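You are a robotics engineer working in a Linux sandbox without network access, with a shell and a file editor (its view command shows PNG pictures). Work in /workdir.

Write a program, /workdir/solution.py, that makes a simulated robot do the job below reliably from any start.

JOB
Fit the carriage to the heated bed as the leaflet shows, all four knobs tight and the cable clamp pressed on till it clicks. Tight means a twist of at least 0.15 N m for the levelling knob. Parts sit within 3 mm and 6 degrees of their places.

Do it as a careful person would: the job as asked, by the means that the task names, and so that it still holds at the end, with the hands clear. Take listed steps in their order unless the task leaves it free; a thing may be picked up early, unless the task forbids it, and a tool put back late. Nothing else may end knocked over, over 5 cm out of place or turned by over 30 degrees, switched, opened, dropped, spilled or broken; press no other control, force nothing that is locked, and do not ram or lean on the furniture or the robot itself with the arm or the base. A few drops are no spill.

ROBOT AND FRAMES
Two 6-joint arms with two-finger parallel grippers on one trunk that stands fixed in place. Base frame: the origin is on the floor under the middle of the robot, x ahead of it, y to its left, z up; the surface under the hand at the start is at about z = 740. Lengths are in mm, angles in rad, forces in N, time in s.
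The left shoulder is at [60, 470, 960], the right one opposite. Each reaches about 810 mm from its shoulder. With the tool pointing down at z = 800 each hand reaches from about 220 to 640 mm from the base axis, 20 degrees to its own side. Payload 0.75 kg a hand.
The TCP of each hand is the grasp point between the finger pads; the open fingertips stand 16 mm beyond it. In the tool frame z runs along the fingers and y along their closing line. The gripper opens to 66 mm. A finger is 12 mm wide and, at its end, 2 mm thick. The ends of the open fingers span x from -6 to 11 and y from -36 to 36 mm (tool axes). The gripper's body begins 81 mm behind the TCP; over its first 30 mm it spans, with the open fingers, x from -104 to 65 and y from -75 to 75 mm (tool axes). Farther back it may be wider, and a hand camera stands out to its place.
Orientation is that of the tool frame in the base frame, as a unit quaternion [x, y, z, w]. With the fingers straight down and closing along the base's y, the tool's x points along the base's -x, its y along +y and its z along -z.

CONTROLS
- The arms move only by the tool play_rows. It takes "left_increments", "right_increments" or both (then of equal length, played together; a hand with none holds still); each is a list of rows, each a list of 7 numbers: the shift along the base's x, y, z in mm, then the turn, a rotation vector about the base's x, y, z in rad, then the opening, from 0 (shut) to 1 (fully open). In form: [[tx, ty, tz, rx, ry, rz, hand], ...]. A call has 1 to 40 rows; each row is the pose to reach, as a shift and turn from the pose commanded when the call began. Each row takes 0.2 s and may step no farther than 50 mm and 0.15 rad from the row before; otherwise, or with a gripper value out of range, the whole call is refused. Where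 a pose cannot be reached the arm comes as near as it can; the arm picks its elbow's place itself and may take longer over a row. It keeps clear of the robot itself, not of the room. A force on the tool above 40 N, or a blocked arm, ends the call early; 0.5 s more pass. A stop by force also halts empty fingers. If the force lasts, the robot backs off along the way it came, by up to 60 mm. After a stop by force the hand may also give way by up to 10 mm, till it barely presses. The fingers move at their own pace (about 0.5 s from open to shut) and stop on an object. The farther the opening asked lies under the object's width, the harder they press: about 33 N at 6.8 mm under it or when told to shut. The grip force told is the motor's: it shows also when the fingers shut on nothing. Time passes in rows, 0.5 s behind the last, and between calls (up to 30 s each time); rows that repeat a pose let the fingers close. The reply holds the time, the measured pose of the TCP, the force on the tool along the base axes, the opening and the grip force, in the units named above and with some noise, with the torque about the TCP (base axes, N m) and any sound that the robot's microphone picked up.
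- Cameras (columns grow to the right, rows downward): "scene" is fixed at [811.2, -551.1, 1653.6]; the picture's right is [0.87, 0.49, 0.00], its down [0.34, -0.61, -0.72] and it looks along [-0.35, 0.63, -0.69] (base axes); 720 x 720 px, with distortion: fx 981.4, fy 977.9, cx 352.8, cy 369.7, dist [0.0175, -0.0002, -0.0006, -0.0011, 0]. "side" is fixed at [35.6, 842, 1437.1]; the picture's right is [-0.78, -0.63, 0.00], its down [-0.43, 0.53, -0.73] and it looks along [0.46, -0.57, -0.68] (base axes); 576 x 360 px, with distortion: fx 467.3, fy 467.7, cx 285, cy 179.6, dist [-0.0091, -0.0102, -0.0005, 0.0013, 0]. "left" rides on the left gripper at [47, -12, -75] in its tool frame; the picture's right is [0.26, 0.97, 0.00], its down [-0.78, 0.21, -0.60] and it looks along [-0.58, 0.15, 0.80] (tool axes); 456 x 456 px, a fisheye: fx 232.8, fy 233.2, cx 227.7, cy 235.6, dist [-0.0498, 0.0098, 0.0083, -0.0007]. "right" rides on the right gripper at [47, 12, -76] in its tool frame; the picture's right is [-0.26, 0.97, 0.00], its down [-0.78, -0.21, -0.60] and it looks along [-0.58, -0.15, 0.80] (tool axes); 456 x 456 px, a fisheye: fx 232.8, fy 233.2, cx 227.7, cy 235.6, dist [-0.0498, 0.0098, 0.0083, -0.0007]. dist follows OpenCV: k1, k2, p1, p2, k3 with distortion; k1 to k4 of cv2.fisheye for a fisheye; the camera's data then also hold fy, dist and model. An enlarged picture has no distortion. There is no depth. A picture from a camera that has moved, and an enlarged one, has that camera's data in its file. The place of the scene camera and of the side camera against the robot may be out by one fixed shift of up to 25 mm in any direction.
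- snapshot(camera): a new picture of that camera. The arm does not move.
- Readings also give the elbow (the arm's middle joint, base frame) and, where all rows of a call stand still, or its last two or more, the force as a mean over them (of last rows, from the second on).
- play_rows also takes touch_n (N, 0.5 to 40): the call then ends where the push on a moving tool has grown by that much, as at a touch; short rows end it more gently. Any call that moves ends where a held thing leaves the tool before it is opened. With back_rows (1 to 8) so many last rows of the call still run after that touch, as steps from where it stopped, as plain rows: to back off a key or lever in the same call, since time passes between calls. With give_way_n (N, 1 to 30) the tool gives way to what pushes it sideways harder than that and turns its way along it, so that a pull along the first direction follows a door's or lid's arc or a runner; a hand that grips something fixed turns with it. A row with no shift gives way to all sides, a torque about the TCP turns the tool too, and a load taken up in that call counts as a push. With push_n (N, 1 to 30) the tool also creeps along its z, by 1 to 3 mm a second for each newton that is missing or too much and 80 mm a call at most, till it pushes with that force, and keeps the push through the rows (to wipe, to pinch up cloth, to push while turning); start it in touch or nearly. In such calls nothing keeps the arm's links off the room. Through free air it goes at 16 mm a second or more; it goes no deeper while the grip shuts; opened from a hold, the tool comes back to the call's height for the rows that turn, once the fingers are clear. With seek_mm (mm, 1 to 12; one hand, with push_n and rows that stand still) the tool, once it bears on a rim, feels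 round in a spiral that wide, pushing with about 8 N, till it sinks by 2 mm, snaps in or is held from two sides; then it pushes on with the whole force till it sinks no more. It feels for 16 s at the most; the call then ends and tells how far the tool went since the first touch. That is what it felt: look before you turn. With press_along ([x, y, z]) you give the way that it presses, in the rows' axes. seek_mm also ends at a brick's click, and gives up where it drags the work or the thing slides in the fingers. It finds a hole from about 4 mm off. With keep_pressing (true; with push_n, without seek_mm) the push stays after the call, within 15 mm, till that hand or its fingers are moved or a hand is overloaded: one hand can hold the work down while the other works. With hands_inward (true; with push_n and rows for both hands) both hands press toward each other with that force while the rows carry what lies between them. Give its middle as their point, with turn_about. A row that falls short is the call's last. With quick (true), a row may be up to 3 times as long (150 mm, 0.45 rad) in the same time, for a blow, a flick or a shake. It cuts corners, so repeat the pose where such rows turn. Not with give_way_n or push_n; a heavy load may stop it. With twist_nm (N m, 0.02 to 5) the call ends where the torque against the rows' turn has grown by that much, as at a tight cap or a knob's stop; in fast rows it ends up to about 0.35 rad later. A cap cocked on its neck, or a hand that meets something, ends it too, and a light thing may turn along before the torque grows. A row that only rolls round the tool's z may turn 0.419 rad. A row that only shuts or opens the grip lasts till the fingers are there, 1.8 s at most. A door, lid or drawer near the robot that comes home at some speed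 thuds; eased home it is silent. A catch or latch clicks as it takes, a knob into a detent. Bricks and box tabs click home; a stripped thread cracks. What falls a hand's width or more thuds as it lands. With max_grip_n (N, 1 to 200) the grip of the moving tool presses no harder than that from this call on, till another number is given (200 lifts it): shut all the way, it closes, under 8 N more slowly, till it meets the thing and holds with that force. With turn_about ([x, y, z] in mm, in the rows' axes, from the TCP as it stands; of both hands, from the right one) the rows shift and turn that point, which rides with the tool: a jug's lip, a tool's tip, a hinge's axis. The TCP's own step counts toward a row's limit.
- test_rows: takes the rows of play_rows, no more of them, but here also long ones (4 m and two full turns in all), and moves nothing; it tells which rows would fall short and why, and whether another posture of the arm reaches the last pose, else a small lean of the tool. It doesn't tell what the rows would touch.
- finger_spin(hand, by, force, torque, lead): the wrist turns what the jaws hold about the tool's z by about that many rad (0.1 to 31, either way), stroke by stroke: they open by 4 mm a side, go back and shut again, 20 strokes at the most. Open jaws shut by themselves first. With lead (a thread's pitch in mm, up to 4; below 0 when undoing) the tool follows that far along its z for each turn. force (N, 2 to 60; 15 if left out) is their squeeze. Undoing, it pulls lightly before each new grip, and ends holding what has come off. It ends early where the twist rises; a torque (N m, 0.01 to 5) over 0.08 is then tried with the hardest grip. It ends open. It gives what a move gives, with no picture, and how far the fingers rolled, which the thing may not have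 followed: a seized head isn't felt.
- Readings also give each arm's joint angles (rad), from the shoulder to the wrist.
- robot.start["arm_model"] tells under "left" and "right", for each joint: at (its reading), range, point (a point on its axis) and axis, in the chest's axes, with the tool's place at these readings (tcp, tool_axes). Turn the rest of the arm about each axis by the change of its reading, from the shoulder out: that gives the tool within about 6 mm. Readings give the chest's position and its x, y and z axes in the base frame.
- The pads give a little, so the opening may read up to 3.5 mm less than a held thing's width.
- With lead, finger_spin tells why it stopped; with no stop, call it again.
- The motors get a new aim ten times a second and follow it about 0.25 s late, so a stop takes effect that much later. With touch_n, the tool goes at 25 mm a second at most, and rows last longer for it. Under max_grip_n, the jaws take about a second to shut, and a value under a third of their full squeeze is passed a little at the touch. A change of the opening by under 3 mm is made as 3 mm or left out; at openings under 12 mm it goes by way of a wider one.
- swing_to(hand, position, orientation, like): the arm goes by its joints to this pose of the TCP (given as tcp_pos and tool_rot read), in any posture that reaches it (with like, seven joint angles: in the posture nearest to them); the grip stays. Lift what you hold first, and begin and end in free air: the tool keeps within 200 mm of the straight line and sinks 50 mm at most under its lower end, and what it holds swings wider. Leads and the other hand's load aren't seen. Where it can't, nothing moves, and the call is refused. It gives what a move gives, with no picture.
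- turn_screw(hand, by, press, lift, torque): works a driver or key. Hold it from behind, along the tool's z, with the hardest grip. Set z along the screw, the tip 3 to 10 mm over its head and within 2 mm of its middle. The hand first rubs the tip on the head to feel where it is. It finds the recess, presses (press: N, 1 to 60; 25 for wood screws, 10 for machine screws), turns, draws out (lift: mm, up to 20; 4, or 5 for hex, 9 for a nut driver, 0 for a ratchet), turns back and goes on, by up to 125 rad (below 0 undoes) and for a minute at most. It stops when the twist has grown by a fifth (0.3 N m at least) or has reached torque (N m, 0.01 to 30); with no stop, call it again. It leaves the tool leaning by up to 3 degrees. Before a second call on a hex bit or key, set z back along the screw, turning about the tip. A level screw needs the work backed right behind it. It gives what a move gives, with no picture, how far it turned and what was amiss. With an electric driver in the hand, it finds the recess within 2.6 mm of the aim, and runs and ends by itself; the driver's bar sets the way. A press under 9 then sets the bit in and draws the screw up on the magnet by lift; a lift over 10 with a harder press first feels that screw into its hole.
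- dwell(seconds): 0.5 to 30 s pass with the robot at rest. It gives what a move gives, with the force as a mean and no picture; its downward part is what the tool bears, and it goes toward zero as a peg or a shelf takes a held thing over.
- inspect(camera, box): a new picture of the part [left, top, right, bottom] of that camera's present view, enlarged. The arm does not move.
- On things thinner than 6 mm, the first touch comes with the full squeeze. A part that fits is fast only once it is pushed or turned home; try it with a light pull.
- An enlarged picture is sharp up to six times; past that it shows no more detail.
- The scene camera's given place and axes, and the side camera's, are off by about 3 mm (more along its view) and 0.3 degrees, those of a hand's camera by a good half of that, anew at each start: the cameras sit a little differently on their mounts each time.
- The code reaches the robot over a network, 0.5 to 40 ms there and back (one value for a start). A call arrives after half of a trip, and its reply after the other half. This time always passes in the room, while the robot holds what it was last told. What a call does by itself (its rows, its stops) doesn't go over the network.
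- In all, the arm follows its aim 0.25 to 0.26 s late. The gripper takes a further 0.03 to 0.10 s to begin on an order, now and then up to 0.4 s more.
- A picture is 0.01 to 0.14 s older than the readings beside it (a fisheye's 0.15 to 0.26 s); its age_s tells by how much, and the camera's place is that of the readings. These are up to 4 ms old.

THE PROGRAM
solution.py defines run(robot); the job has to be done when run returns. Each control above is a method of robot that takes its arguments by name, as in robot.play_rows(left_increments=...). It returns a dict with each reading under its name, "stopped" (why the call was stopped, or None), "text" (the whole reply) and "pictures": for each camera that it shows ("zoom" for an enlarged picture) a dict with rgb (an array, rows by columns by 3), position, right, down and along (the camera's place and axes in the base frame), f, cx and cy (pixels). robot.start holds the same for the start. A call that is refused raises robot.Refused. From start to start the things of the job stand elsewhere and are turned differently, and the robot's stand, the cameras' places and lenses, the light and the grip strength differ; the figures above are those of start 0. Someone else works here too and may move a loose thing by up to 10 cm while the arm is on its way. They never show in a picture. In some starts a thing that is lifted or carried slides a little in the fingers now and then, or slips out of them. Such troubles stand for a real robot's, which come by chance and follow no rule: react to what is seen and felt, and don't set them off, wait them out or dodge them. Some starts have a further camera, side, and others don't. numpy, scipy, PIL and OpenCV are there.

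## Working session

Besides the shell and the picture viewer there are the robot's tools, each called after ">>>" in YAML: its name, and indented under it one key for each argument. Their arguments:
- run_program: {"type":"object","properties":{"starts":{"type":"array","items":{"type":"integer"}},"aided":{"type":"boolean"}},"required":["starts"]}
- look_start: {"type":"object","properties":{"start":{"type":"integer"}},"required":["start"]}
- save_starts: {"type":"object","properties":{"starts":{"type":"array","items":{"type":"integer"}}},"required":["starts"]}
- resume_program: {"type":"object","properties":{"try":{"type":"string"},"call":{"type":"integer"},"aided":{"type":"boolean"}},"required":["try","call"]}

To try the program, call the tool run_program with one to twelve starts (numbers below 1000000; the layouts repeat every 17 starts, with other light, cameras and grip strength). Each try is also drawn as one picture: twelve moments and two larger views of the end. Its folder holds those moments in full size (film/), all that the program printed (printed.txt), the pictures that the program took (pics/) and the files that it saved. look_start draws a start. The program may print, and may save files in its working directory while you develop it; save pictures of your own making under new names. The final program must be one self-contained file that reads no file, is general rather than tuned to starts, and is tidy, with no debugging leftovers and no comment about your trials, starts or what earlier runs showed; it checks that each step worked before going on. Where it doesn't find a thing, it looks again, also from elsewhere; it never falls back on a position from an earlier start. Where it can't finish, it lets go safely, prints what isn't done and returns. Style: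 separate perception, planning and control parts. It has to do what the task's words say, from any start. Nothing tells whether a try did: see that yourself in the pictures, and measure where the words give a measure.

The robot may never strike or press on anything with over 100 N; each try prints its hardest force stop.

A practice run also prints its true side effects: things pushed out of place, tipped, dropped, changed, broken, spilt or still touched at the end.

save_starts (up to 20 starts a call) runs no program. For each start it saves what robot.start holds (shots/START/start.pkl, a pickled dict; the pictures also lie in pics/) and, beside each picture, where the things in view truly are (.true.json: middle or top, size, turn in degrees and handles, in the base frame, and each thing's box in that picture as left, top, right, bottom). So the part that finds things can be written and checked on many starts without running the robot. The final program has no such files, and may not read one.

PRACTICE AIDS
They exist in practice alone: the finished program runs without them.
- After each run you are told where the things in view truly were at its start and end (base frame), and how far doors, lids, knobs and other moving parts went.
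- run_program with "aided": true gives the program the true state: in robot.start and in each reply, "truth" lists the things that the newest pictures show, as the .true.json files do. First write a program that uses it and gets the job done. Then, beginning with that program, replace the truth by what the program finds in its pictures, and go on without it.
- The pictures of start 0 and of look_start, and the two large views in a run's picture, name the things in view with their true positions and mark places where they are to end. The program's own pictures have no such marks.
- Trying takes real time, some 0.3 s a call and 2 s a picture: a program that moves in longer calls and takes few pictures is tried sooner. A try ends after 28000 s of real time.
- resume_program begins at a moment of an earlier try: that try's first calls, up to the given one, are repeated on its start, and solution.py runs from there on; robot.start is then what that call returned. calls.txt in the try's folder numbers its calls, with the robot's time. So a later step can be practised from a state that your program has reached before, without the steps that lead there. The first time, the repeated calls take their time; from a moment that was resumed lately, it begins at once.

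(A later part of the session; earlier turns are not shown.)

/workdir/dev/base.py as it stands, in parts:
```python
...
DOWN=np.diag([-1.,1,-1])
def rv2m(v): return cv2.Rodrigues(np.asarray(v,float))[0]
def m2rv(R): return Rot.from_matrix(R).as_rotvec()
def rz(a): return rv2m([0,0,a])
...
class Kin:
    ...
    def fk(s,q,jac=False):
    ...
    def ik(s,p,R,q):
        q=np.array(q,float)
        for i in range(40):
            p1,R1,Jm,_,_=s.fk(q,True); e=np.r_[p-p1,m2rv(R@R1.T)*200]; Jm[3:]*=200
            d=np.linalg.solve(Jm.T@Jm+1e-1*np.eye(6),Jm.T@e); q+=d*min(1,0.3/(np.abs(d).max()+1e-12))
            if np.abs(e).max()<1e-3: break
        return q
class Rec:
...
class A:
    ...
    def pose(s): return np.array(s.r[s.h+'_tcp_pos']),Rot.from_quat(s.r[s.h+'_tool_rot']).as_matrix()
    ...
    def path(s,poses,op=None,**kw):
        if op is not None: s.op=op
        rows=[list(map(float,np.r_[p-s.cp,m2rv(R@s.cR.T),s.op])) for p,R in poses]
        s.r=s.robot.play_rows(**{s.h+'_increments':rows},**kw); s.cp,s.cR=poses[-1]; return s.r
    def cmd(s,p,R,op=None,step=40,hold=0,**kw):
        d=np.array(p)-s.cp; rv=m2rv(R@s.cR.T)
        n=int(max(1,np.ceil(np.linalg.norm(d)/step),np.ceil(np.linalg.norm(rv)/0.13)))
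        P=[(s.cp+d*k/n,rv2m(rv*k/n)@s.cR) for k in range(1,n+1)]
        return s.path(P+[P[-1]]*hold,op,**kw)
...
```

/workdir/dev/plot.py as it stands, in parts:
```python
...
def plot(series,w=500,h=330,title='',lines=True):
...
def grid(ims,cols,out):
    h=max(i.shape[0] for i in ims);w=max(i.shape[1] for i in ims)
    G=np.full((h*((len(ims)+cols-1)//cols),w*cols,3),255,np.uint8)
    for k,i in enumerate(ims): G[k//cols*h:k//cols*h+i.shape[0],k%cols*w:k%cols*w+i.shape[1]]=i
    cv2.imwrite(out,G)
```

```bash
cd /workdir/dev; cat > t6.py <<'E'
from base import *; from plot import *
L=pickle.load(open('../runs/004_start4/log.pkl','rb')); o=pickle.load(open('../runs/004_start4/out.pkl','rb'))
k=Kin(L[0][2]['arm_model']['left']); Rr=[r for n,_,r in L[1:]]; Rr=Rr[1:145]+Rr[146:]
tau=np.array([k.fk(x[2],True)[2].T@np.r_[np.array(r['left_ft_force'])/1000,r['left_ft_torque']] for x,r in zip(o,Rr)])
qc=np.array([x[1] for x in o]); q=np.array([x[2] for x in o]); ims=[]
for j in range(6):
    s=slice(j*24,j*24+24); kp=np.polyfit((qc-q)[s,j],tau[s,j],1); s2=slice(144+j*24,144+j*24+24); print(j,kp,np.polyfit((qc-q)[s2,j],tau[s2,j],1))
    for b in (0,1):
        s=slice(b*144,b*144+144)
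        ims.append(plot([(range(144),(qc-q)[s,j]*1e3),(range(144),tau[s,j]/kp[0]*1e3)],900,200,'j%d cmd-q, tau/kp'%j))
grid(ims,2,'../v/a.png')
E
python3 t6.py
```

```text
0 [-71.88  -0.04] [-97.55   0.05]
1 [-88.99   0.84] [-2.65  0.15]
2 [-405.55   -4.3 ] [-291.93   -5.07]
3 [-25.9   0.2] [-18.64   0.07]
4 [-74.85   0.33] [-98.45   1.21]
5 [-5.97 -0.05] [-5.31  0.01]
```

View /workdir/v/a.png

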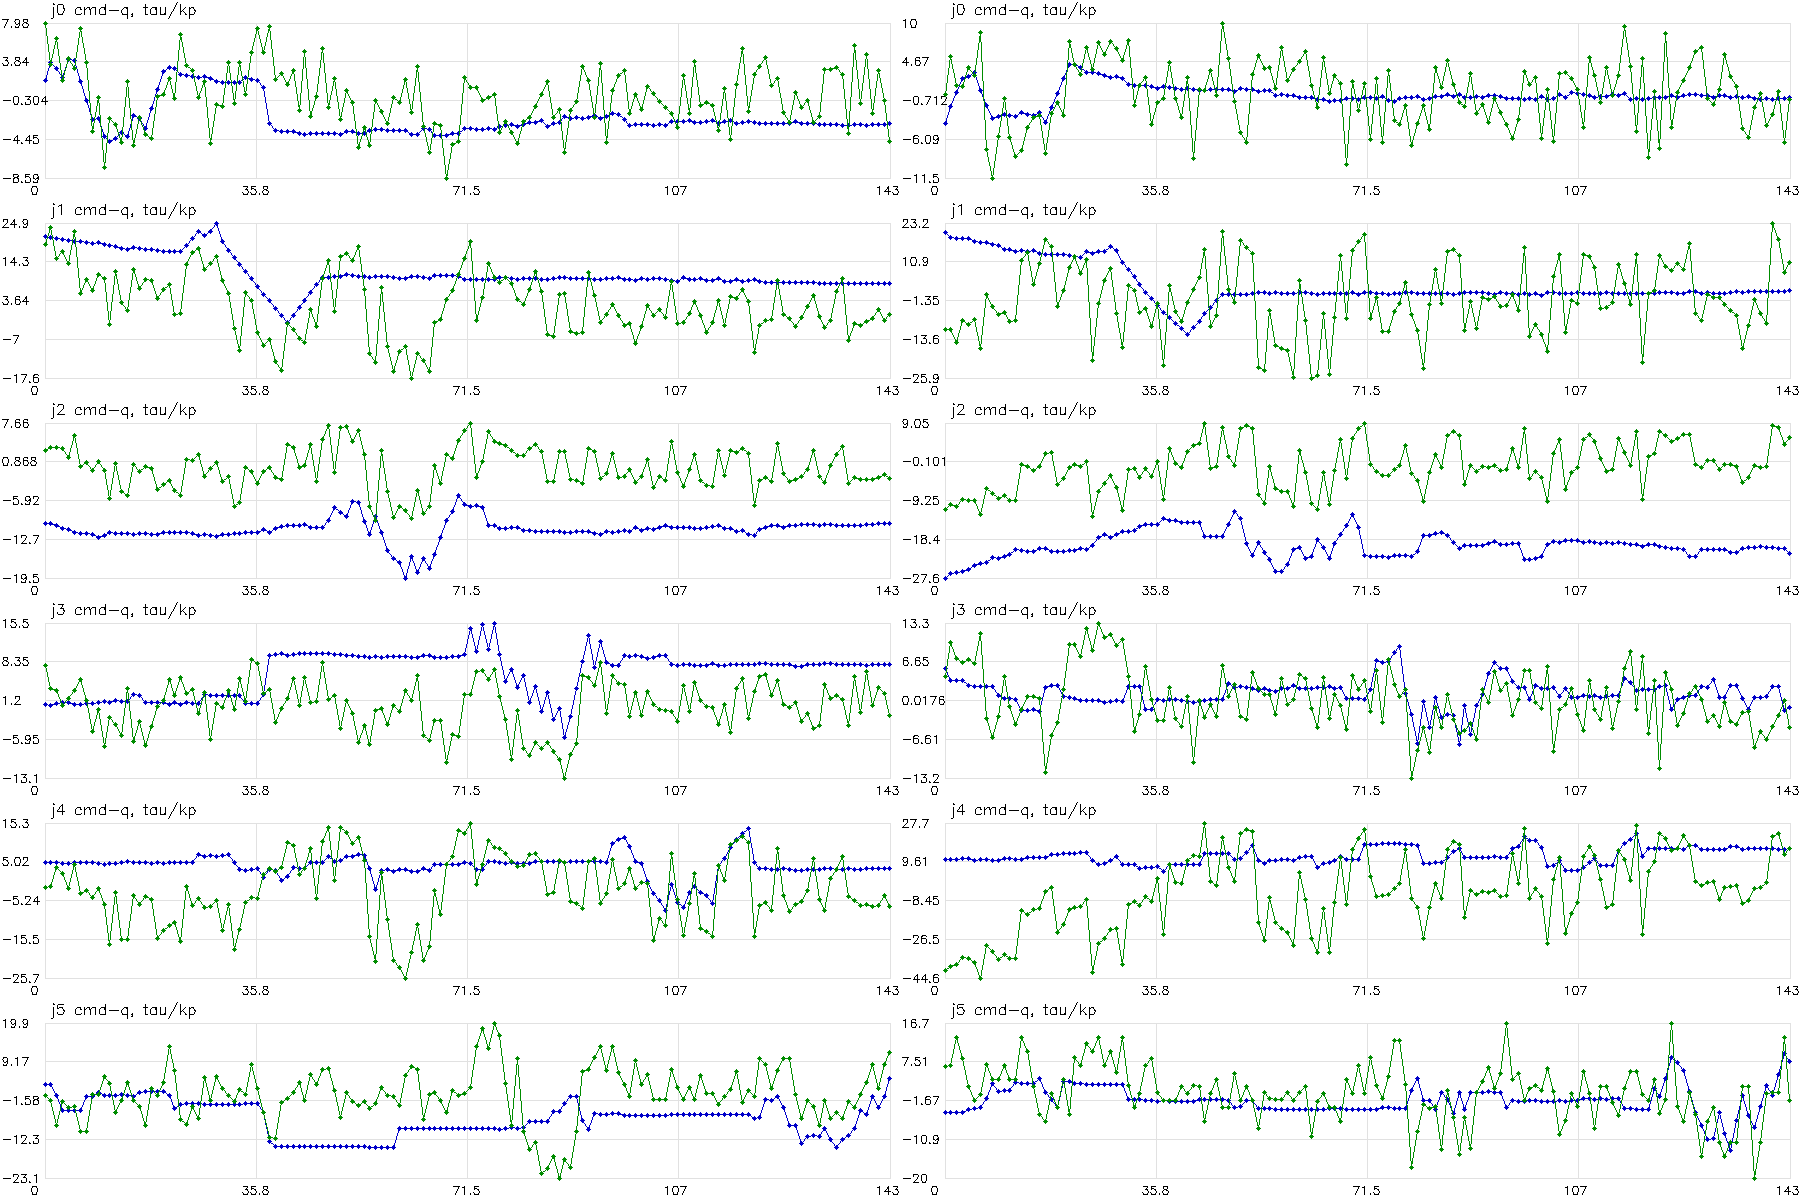

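```bash
cd /workdir; cat > dev/e4.py <<'E'
def run(robot0):
    robot=Rec(robot0); a=A(robot,'left'); rng=np.random.default_rng(1); out={}
    for P in ([350,210,830],[560,210,830],[500,360,830]):
      a.go(np.array(P,float)+[0,0,30],DOWN,.3)
      for mode in ('I.5','I1','dith','joint'):
        for rep in range(2):
            p=P+rng.uniform(-5,5,3); a.cmd(a.cp+[0,0,20],a.cR); a.cmd(a.cp+p-a.pose()[0],a.cR); E=[]; last=np.zeros(6)
            for it in range(22):
                if it>=12: p=p-[0,0,1]
                e=p-a.pose()[0]; er=m2rv(DOWN@a.pose()[1].T)
                if mode=='I.5': a.cmd(a.cp+.5*e,rv2m(.3*er)@a.cR)
                if mode=='I1': a.cmd(a.cp+e,rv2m(.3*er)@a.cR)
                if mode=='dith':
                    c=a.cp+.7*e; R=rv2m(.3*er)@a.cR; u=np.array([p[0]-60,p[1]-470,0]); u/=np.linalg.norm(u); v=np.cross([0,0,1],u)
                    a.path([(c+(u*.7+v)*s,R) for s in (2.5,-2.1,1.7,-1.3,.9,0)])
                if mode=='joint':
                    q=a.q(); Jm=a.k.fk(q,True)[2]; dq=np.linalg.solve(Jm,np.r_[e,.3*er]); s=np.sign(dq)*(np.abs(dq)*np.linalg.norm(Jm[:3],axis=0)>.2)
                    extra=np.where(s*last<0,s*np.array([5,10,7,6,6,0])*1e-3,0); last=np.where(s!=0,s,last)
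                    d=Jm@(.7*dq+extra); a.cmd(a.cp+d[:3],rv2m(d[3:])@a.cR)
                E.append(a.pose()[0]-p)
            out.setdefault(mode,[]).append(E)
    pickle.dump(out,open('out.pkl','wb'))
E
cat dev/base.py dev/e4.py > solution.py
```

```text
(no output)
```

>>> run_program:
  starts: [7]

```text
start 7: the program ran to its end; ended at 577 s after 579 calls; force stops 0; side effects: none; picture: runs/008_start7/film.png
truly, at the start (base frame, mm): heated bed middle [422.0, 272.0, 758.0], turned -86.0 degrees; bed carriage middle [390.0, 538.0, 752.0], turned -114.0 degrees; silicone spacer middle [386.0, 110.0, 749.0], turned -86.0 degrees; silicone spacer middle [340.0, 91.0, 749.0], turned -78.0 degrees; silicone spacer middle [445.0, -37.0, 749.0], turned -69.0 degrees; silicone spacer middle [307.0, -59.0, 749.0], turned -102.0 degrees; cable clamp middle [542.0, -39.0, 747.0], turned -60.0 degrees; levelling knob middle [434.0, 122.0, 747.0], turned -78.0 degrees; levelling knob middle [434.0, 44.0, 747.0], turned -78.0 degrees; levelling knob middle [551.0, 103.0, 747.0], turned -79.0 degrees; levelling knob middle [494.0, 28.0, 747.0], turned -87.0 degrees; terminal block middle [370.0, -280.0, 750.0], turned -90.0 degrees; plug-in relay middle [370.0, -335.0, 751.0], turned -90.0 degrees; plug-in relay middle [370.0, -390.0, 751.0], turned -90.0 degrees; main board middle [490.0, -370.0, 752.0], turned -90.0 degrees; leaflet middle [732.0, 183.0, 873.0], turned -80.0 degrees
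truly, at the end (base frame, mm): heated bed middle [422.0, 272.0, 758.0], turned -86.0 degrees; bed carriage middle [390.0, 538.0, 752.0], turned -114.0 degrees; silicone spacer middle [386.0, 110.0, 749.0], turned -86.0 degrees; silicone spacer middle [340.0, 91.0, 749.0], turned -78.0 degrees; silicone spacer middle [445.0, -37.0, 749.0], turned -69.0 degrees; silicone spacer middle [307.0, -59.0, 749.0], turned -102.0 degrees; cable clamp middle [542.0, -39.0, 747.0], turned -60.0 degrees; levelling knob middle [434.0, 122.0, 747.0], turned -78.0 degrees; levelling knob middle [434.0, 44.0, 747.0], turned -78.0 degrees; levelling knob middle [551.0, 103.0, 747.0], turned -79.0 degrees; levelling knob middle [494.0, 28.0, 747.0], turned -87.0 degrees; leaflet middle [732.0, 183.0, 873.0], turned -80.0 degrees; terminal block middle [370.0, -280.0, 750.0], turned -90.0 degrees; plug-in relay middle [370.0, -335.0, 751.0], turned -90.0 degrees; plug-in relay middle [370.0, -390.0, 751.0], turned -90.0 degrees; main board middle [490.0, -370.0, 752.0], turned -90.0 degrees
```

```bash
cd /workdir/dev; python3 -c "
from base import *
import glob
o=pickle.load(open(sorted(glob.glob('../runs/*/out.pkl'))[-1],'rb'))
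np.set_printoptions(precision=1)
for m,E in o.items():
    E=np.array(E); print(m); print(np.linalg.norm(E[...,:2],axis=-1)); print('z',np.abs(E[...,2]).mean(0))
"
```

```text
I.5
[[3.  1.4 1.  0.9 0.9 0.9 0.9 0.5 0.9 1.8 1.8 1.6 1.  1.2 0.5 1.8 2.8 1.9 1.1 0.5 0.5 0.4]
 [5.9 2.2 0.7 0.6 0.7 0.7 0.7 0.8 0.9 1.3 1.4 1.3 1.3 0.4 0.9 1.3 2.3 2.4 1.5 1.2 0.4 0.1]
 [3.4 1.5 1.4 1.2 1.2 1.1 1.1 0.7 1.  1.7 0.5 0.6 0.8 1.4 1.6 0.8 0.9 0.8 0.8 0.7 0.7 1.1]
 [1.4 0.4 0.4 0.7 0.5 0.4 0.8 0.8 0.6 0.5 0.5 0.6 1.8 2.2 1.2 0.5 0.6 1.1 1.1 0.9 0.9 0.5]
 [3.3 2.2 1.3 0.9 0.8 0.7 1.  0.1 0.3 0.5 1.8 1.3 1.3 1.2 1.1 1.3 1.  1.6 1.4 2.  0.3 0.3]
 [5.8 3.3 1.7 1.1 1.1 0.8 0.8 0.8 0.8 1.  1.  1.  1.  1.  0.2 0.2 1.5 1.6 1.6 1.8 0.8 0.6]]
z [8.6 4.5 2.1 1.5 0.9 0.7 0.8 0.9 1.1 1.3 1.6 1.6 2.2 2.4 2.3 2.4 3.1 3.  3.1 3.1 2.7 2.2]
I1
[[0.8 2.7 0.5 0.4 0.5 0.5 0.8 0.8 0.8 0.8 0.7 0.5 1.1 1.2 1.9 1.1 0.2 1.1 1.6 0.4 0.2 0.2]
 [1.7 0.5 0.7 0.8 0.7 0.7 0.6 1.4 0.9 0.8 0.4 0.4 0.4 0.4 1.8 2.3 0.5 0.4 1.4 1.6 0.1 0.3]
 [2.1 0.5 0.6 2.2 0.9 1.  0.9 0.7 0.6 0.7 1.7 0.7 1.6 0.4 0.5 0.6 0.4 0.8 1.9 0.3 0.6 0.5]
 [2.6 0.4 1.4 2.7 0.7 0.8 1.2 1.2 2.1 0.2 0.7 0.7 0.5 1.7 0.4 0.2 0.3 0.5 0.5 1.3 0.7 0.6]
 [1.2 3.  1.  0.3 0.3 0.6 0.6 0.6 0.1 0.2 0.2 0.1 0.2 0.2 0.4 0.5 1.5 0.3 0.7 1.5 0.3 0.4]
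 [4.2 1.  1.  1.3 1.  0.6 0.6 0.7 0.8 1.1 0.3 0.3 0.3 0.3 0.7 0.3 0.9 0.9 0.8 0.7 0.6 0.7]]
z [3.7 1.6 1.7 1.6 0.9 0.7 0.4 1.3 1.2 0.9 0.7 0.9 1.3 1.6 1.9 1.8 1.4 1.1 0.8 1.5 0.8 1.2]
dith
[[3.5 4.2 1.3 0.4 0.5 0.7 1.2 0.9 0.6 0.5 0.1 0.7 0.5 0.6 0.7 1.1 0.8 0.4 0.6 0.9 0.6 0.7]
 [4.8 1.9 0.6 0.4 0.2 0.3 0.2 0.2 0.1 0.4 0.7 0.9 0.7 0.4 0.4 0.2 1.7 1.2 0.2 0.4 0.2 1. ]
 [1.  0.9 1.6 0.8 0.  0.2 0.4 0.4 1.2 0.5 0.6 0.7 0.2 1.4 0.6 0.7 0.7 0.3 0.4 0.8 0.2 0.1]
 [2.4 1.5 1.8 2.1 0.7 0.1 0.6 0.6 0.7 0.6 0.3 0.8 0.5 0.7 0.8 0.4 1.5 0.9 1.2 0.2 0.8 1. ]
 [2.4 2.  1.4 0.4 0.2 0.1 0.5 0.4 0.2 0.6 0.8 0.9 0.8 1.6 2.1 0.5 0.5 1.1 0.2 1.3 0.3 0. ]
 [3.5 1.8 0.3 0.7 0.7 0.7 1.1 0.7 0.6 0.7 0.7 0.3 0.3 0.6 0.2 0.8 1.5 1.1 1.6 0.9 0.7 1. ]]
z [4.8 2.2 2.  1.6 1.  0.7 1.  0.5 1.1 0.9 1.1 1.5 1.3 2.1 2.3 2.8 2.9 2.  2.  1.3 1.1 1.2]
joint
[[0.4 1.2 3.3 0.6 0.4 0.4 0.4 0.4 1.1 1.4 1.1 1.  1.6 1.7 1.6 0.6 0.7 1.4 0.4 1.5 1.  0.6]
 [1.5 3.1 1.  0.5 0.2 0.2 1.2 1.3 0.3 0.8 0.9 0.7 0.5 1.3 1.1 1.1 0.5 0.6 0.2 1.3 0.3 0.8]
 [2.1 1.9 1.8 0.3 0.9 0.9 1.5 0.8 0.2 1.2 0.8 0.6 0.8 1.4 0.9 0.2 0.1 0.8 0.9 0.9 0.4 1.6]
 [1.5 0.8 0.6 0.4 0.2 0.3 2.  1.4 1.2 2.5 0.7 0.7 0.4 0.5 0.6 1.7 0.8 0.8 1.2 1.  0.7 0.8]
 [2.2 1.8 0.2 0.1 0.8 0.8 0.5 1.6 0.5 0.  0.1 0.1 1.  0.4 0.5 0.7 0.6 0.9 1.3 1.2 0.7 0.6]
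 [4.9 2.5 0.3 0.5 0.5 1.7 0.7 0.6 0.4 0.4 0.6 2.1 2.  0.7 0.6 0.8 0.5 0.3 0.7 1.  0.6 1. ]]
z [4.  2.6 1.5 1.1 0.9 0.9 1.7 0.7 0.7 1.4 0.3 0.6 1.3 1.6 2.  2.1 2.2 1.6 1.5 2.1 1.2 1.1]
```

```bash
cd /workdir/dev; cat > t7.py <<'E'
from fit2 import *
from scipy.optimize import least_squares
for st in (1,7,10):
    K,B,RB,D=pickle.load(open(f'd{st}.pkl','rb')); k=K['left']; D=D['left']
    idx=[i for i,d in enumerate(D) if d[5]>300 or i==0]
    Rm=Rot.from_matrix([d[7] for d in D]).mean().as_matrix(); pm=np.mean([d[8] for d in D],0)
    def res(x,ids,pri=True):
        out=[]
        for i in ids:
            q,_,_,R,t=D[i][:5]
            p,Rt,Jm,Ax,Pt=k.fk(q,True); com=p+Rt@[-15,0,-110]; tq=np.cross(com-Pt,[0,0,-1.]); tq=(tq*Ax).sum(1)/200
            p,Rt=k.fk(q+x[:6]+tq*x[15:21]); Rb=rz(x[8])@RB; Bb=B+[x[6],x[7],0]
            Rc=Rb@R.T; pc=Bb-Rc@t; R1=Rc@(rv2m(x[12:15])@Rm).T; p1=pc-R1@(pm+x[9:12])
            out.append(np.r_[(p1-p),np.degrees(m2rv(R1@Rt.T))*3])
        return np.r_[np.ravel(out),x[:6]/.05,x[6:8]/1,x[8]/.01,x[9:12]/1.5,x[12:15]/.003,x[15:21]/FL] if pri else np.array(out)/[1,1,1,3,3,3]
    vert=[i for i in idx if not 7<=i<=10]
    for FL in (1e-6,.03):
        s=least_squares(res,np.zeros(21),args=(vert,),loss='soft_l1',x_scale=np.r_[[.01]*6,1,1,.01,1,1,1,[.01]*9])
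        r=res(s.x,vert,False); print(st,FL,'off',s.x[:6]*1e3,'mount',s.x[9:12],np.degrees(s.x[12:15]),'flex',s.x[15:]*1e3,'\n   rms',np.sqrt((r**2).mean(0)),'max',np.abs(r).max(0))
    print(res(s.x,[7,8,9,10],False))
    if st==1: print(r)
E
python3 t7.py
```

```text
1 1e-06 off [ 22.26  -9.79   4.64 -52.37 -10.75  16.07] mount [1.6  3.1  0.46] [ 0.09 -0.04 -0.02] flex [-0.  0.  0. -0.  0.  0.] 
   rms [0.34 0.49 0.39 0.12 0.16 0.1 ] max [0.59 1.5  0.8  0.41 0.44 0.34]
1 0.03 off [ 22.64 -11.2    6.04 -52.43 -12.24  16.38] mount [1.6  3.15 0.41] [ 0.08 -0.04 -0.02] flex [ -0.    -0.06   1.14 -11.86  12.12   0.34] 
   rms [0.36 0.53 0.4  0.11 0.14 0.09] max [0.69 1.65 0.84 0.36 0.36 0.33]
[[-0.39 -1.27  0.31  0.25 -0.1   0.01]
 [-0.18  0.22  0.06  0.11 -0.16 -0.09]
 [-1.3  -2.   -0.89 -0.01  0.07  0.37]
 [ 0.53  1.49 -0.12  0.12 -0.2  -0.3 ]]
[[ 0.25 -1.65  0.84  0.36  0.09 -0.04]
 [-0.39 -0.4  -0.11  0.04 -0.14  0.  ]
 [-0.69 -0.31  0.35  0.01 -0.05 -0.04]
 [ 0.14 -0.07  0.15  0.02  0.22 -0.33]
 [-0.23  0.02 -0.24  0.09 -0.19  0.1 ]
 [ 0.45  0.14  0.18  0.02  0.07  0.12]
 [ 0.19  0.37  0.13 -0.04  0.05  0.07]
 [-0.47  0.77  0.33 -0.22  0.01 -0.02]
 [-0.53  0.37 -0.08 -0.07  0.02 -0.02]
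 [-0.51  0.63 -0.77 -0.12  0.09 -0.02]
 [ 0.17  0.2   0.15  0.09  0.05 -0.02]
 [ 0.61  0.23  0.34 -0.05  0.07  0.02]
 [ 0.26  0.06  0.05  0.03 -0.   -0.04]
 [-0.3   0.25  0.19  0.09 -0.23 -0.02]
 [-0.08  0.34 -0.06 -0.03 -0.08  0.08]
 [-0.24 -0.04 -0.63  0.02 -0.36  0.05]
 [ 0.11 -0.79 -0.4   0.05 -0.04  0.1 ]
 [ 0.1  -0.22 -0.03 -0.05  0.11  0.  ]
 [ 0.17 -0.46 -0.79 -0.03 -0.03 -0.07]]
7 1e-06 off [ -9.48 -17.37  15.29  28.69 -14.84 -60.81] mount [ 0.21  0.2  -0.57] [-0.06 -0.06  0.01] flex [ 0.  0. -0. -0. -0.  0.] 
   rms [0.43 0.62 0.51 0.17 0.16 0.12] max [0.91 1.83 1.34 0.52 0.41 0.48]
7 0.03 off [ -9.53 -20.17  18.87  28.67 -13.9  -60.83] mount [ 0.31  0.18 -0.28] [-0.06 -0.05  0.01] flex [-0.    1.18 -3.32 -5.17 -0.54  0.38] 
   rms [0.43 0.61 0.51 0.17 0.16 0.11] max [0.97 1.77 1.43 0.53 0.4  0.47]
[[-0.9  -0.68 -0.15  0.25  0.26  0.03]
 [-0.35  9.44 -0.18  0.11 -0.11 -0.06]
 [-0.52 -0.75  0.05 -0.04  0.04  0.02]
 [-9.53  0.05 -0.34  0.19  0.51 -0.1 ]]
10 1e-06 off [ 22.56  -3.89  -5.02 -57.    20.05  18.17] mount [0.85 2.76 0.32] [ 0.1  -0.11 -0.02] flex [ 0. -0. -0. -0. -0.  0.] 
   rms [0.55 0.4  0.67 0.1  0.14 0.07] max [1.07 0.76 1.85 0.24 0.27 0.16]
10 0.03 off [ 22.43  -1.71  -1.97 -57.    20.29  18.16] mount [0.99 2.75 0.21] [ 0.1  -0.08 -0.02] flex [ 0.   -0.47 -3.62 -7.58 -0.73  0.35] 
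   rms [0.55 0.37 0.68 0.1  0.15 0.07] max [1.09 0.71 2.06 0.25 0.26 0.16]
[[-1.41  0.41 -0.88  0.34  0.06 -0.01]
 [ 0.4  -0.3   0.1  -0.06 -0.25 -0.17]
 [-1.02 -1.79 -0.33  0.06  0.07 -0.05]
 [12.33  0.94  0.1   0.4   0.11 -0.06]]
```

```bash
cd /workdir/dev; cat > t8.py <<'E'
from base import *; from plot import *
S=[[] for j in range(6)]
for st in (1,7,10):
    L=pickle.load(open(f'../runs/007_start{st}/log.pkl','rb')); rows=[]
    for h in ('left','right'):
      a=A(type('x',(),{'start':L[0][2]}),h); q0=a.q()
      for n,k,r in L[1:]:
        if n!='play_rows' or h+'_increments' not in k: continue
        R_=k[h+'_increments']; a.r=r; q=a.q()
        qs=[a.k.ik(a.cp+x[:3],rv2m(x[3:6])@a.cR,q) for x in R_[-4:]]
        a.cp=a.cp+R_[-1][:3]; a.cR=rv2m(R_[-1][3:6])@a.cR
        if len(R_)<3 or R_[-1]!=R_[-2]: continue
        p,Rt,Jm,Ax,Pt=a.k.fk(q,True); com=p+Rt@[-15,0,-110]; tq=(np.cross(com-Pt,[0,0,-1.])*Ax).sum(1)
        rows.append((qs[-1]-q,qs[-1]-qs[0],tq))
    for j in range(6):
        lag=np.array([x[0][j] for x in rows])*1e3; d=np.array([x[1][j] for x in rows]); tq=np.array([x[2][j] for x in rows])
        S[j]+=[(tq[d>.02],lag[d>.02]),(tq[d<-.02],lag[d<-.02])]
grid([plot(S[j],600,400,'j%d'%j,False) for j in range(6)],3,'../v/a.png')
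E
python3 t8.py
```

```text
(no output)
```

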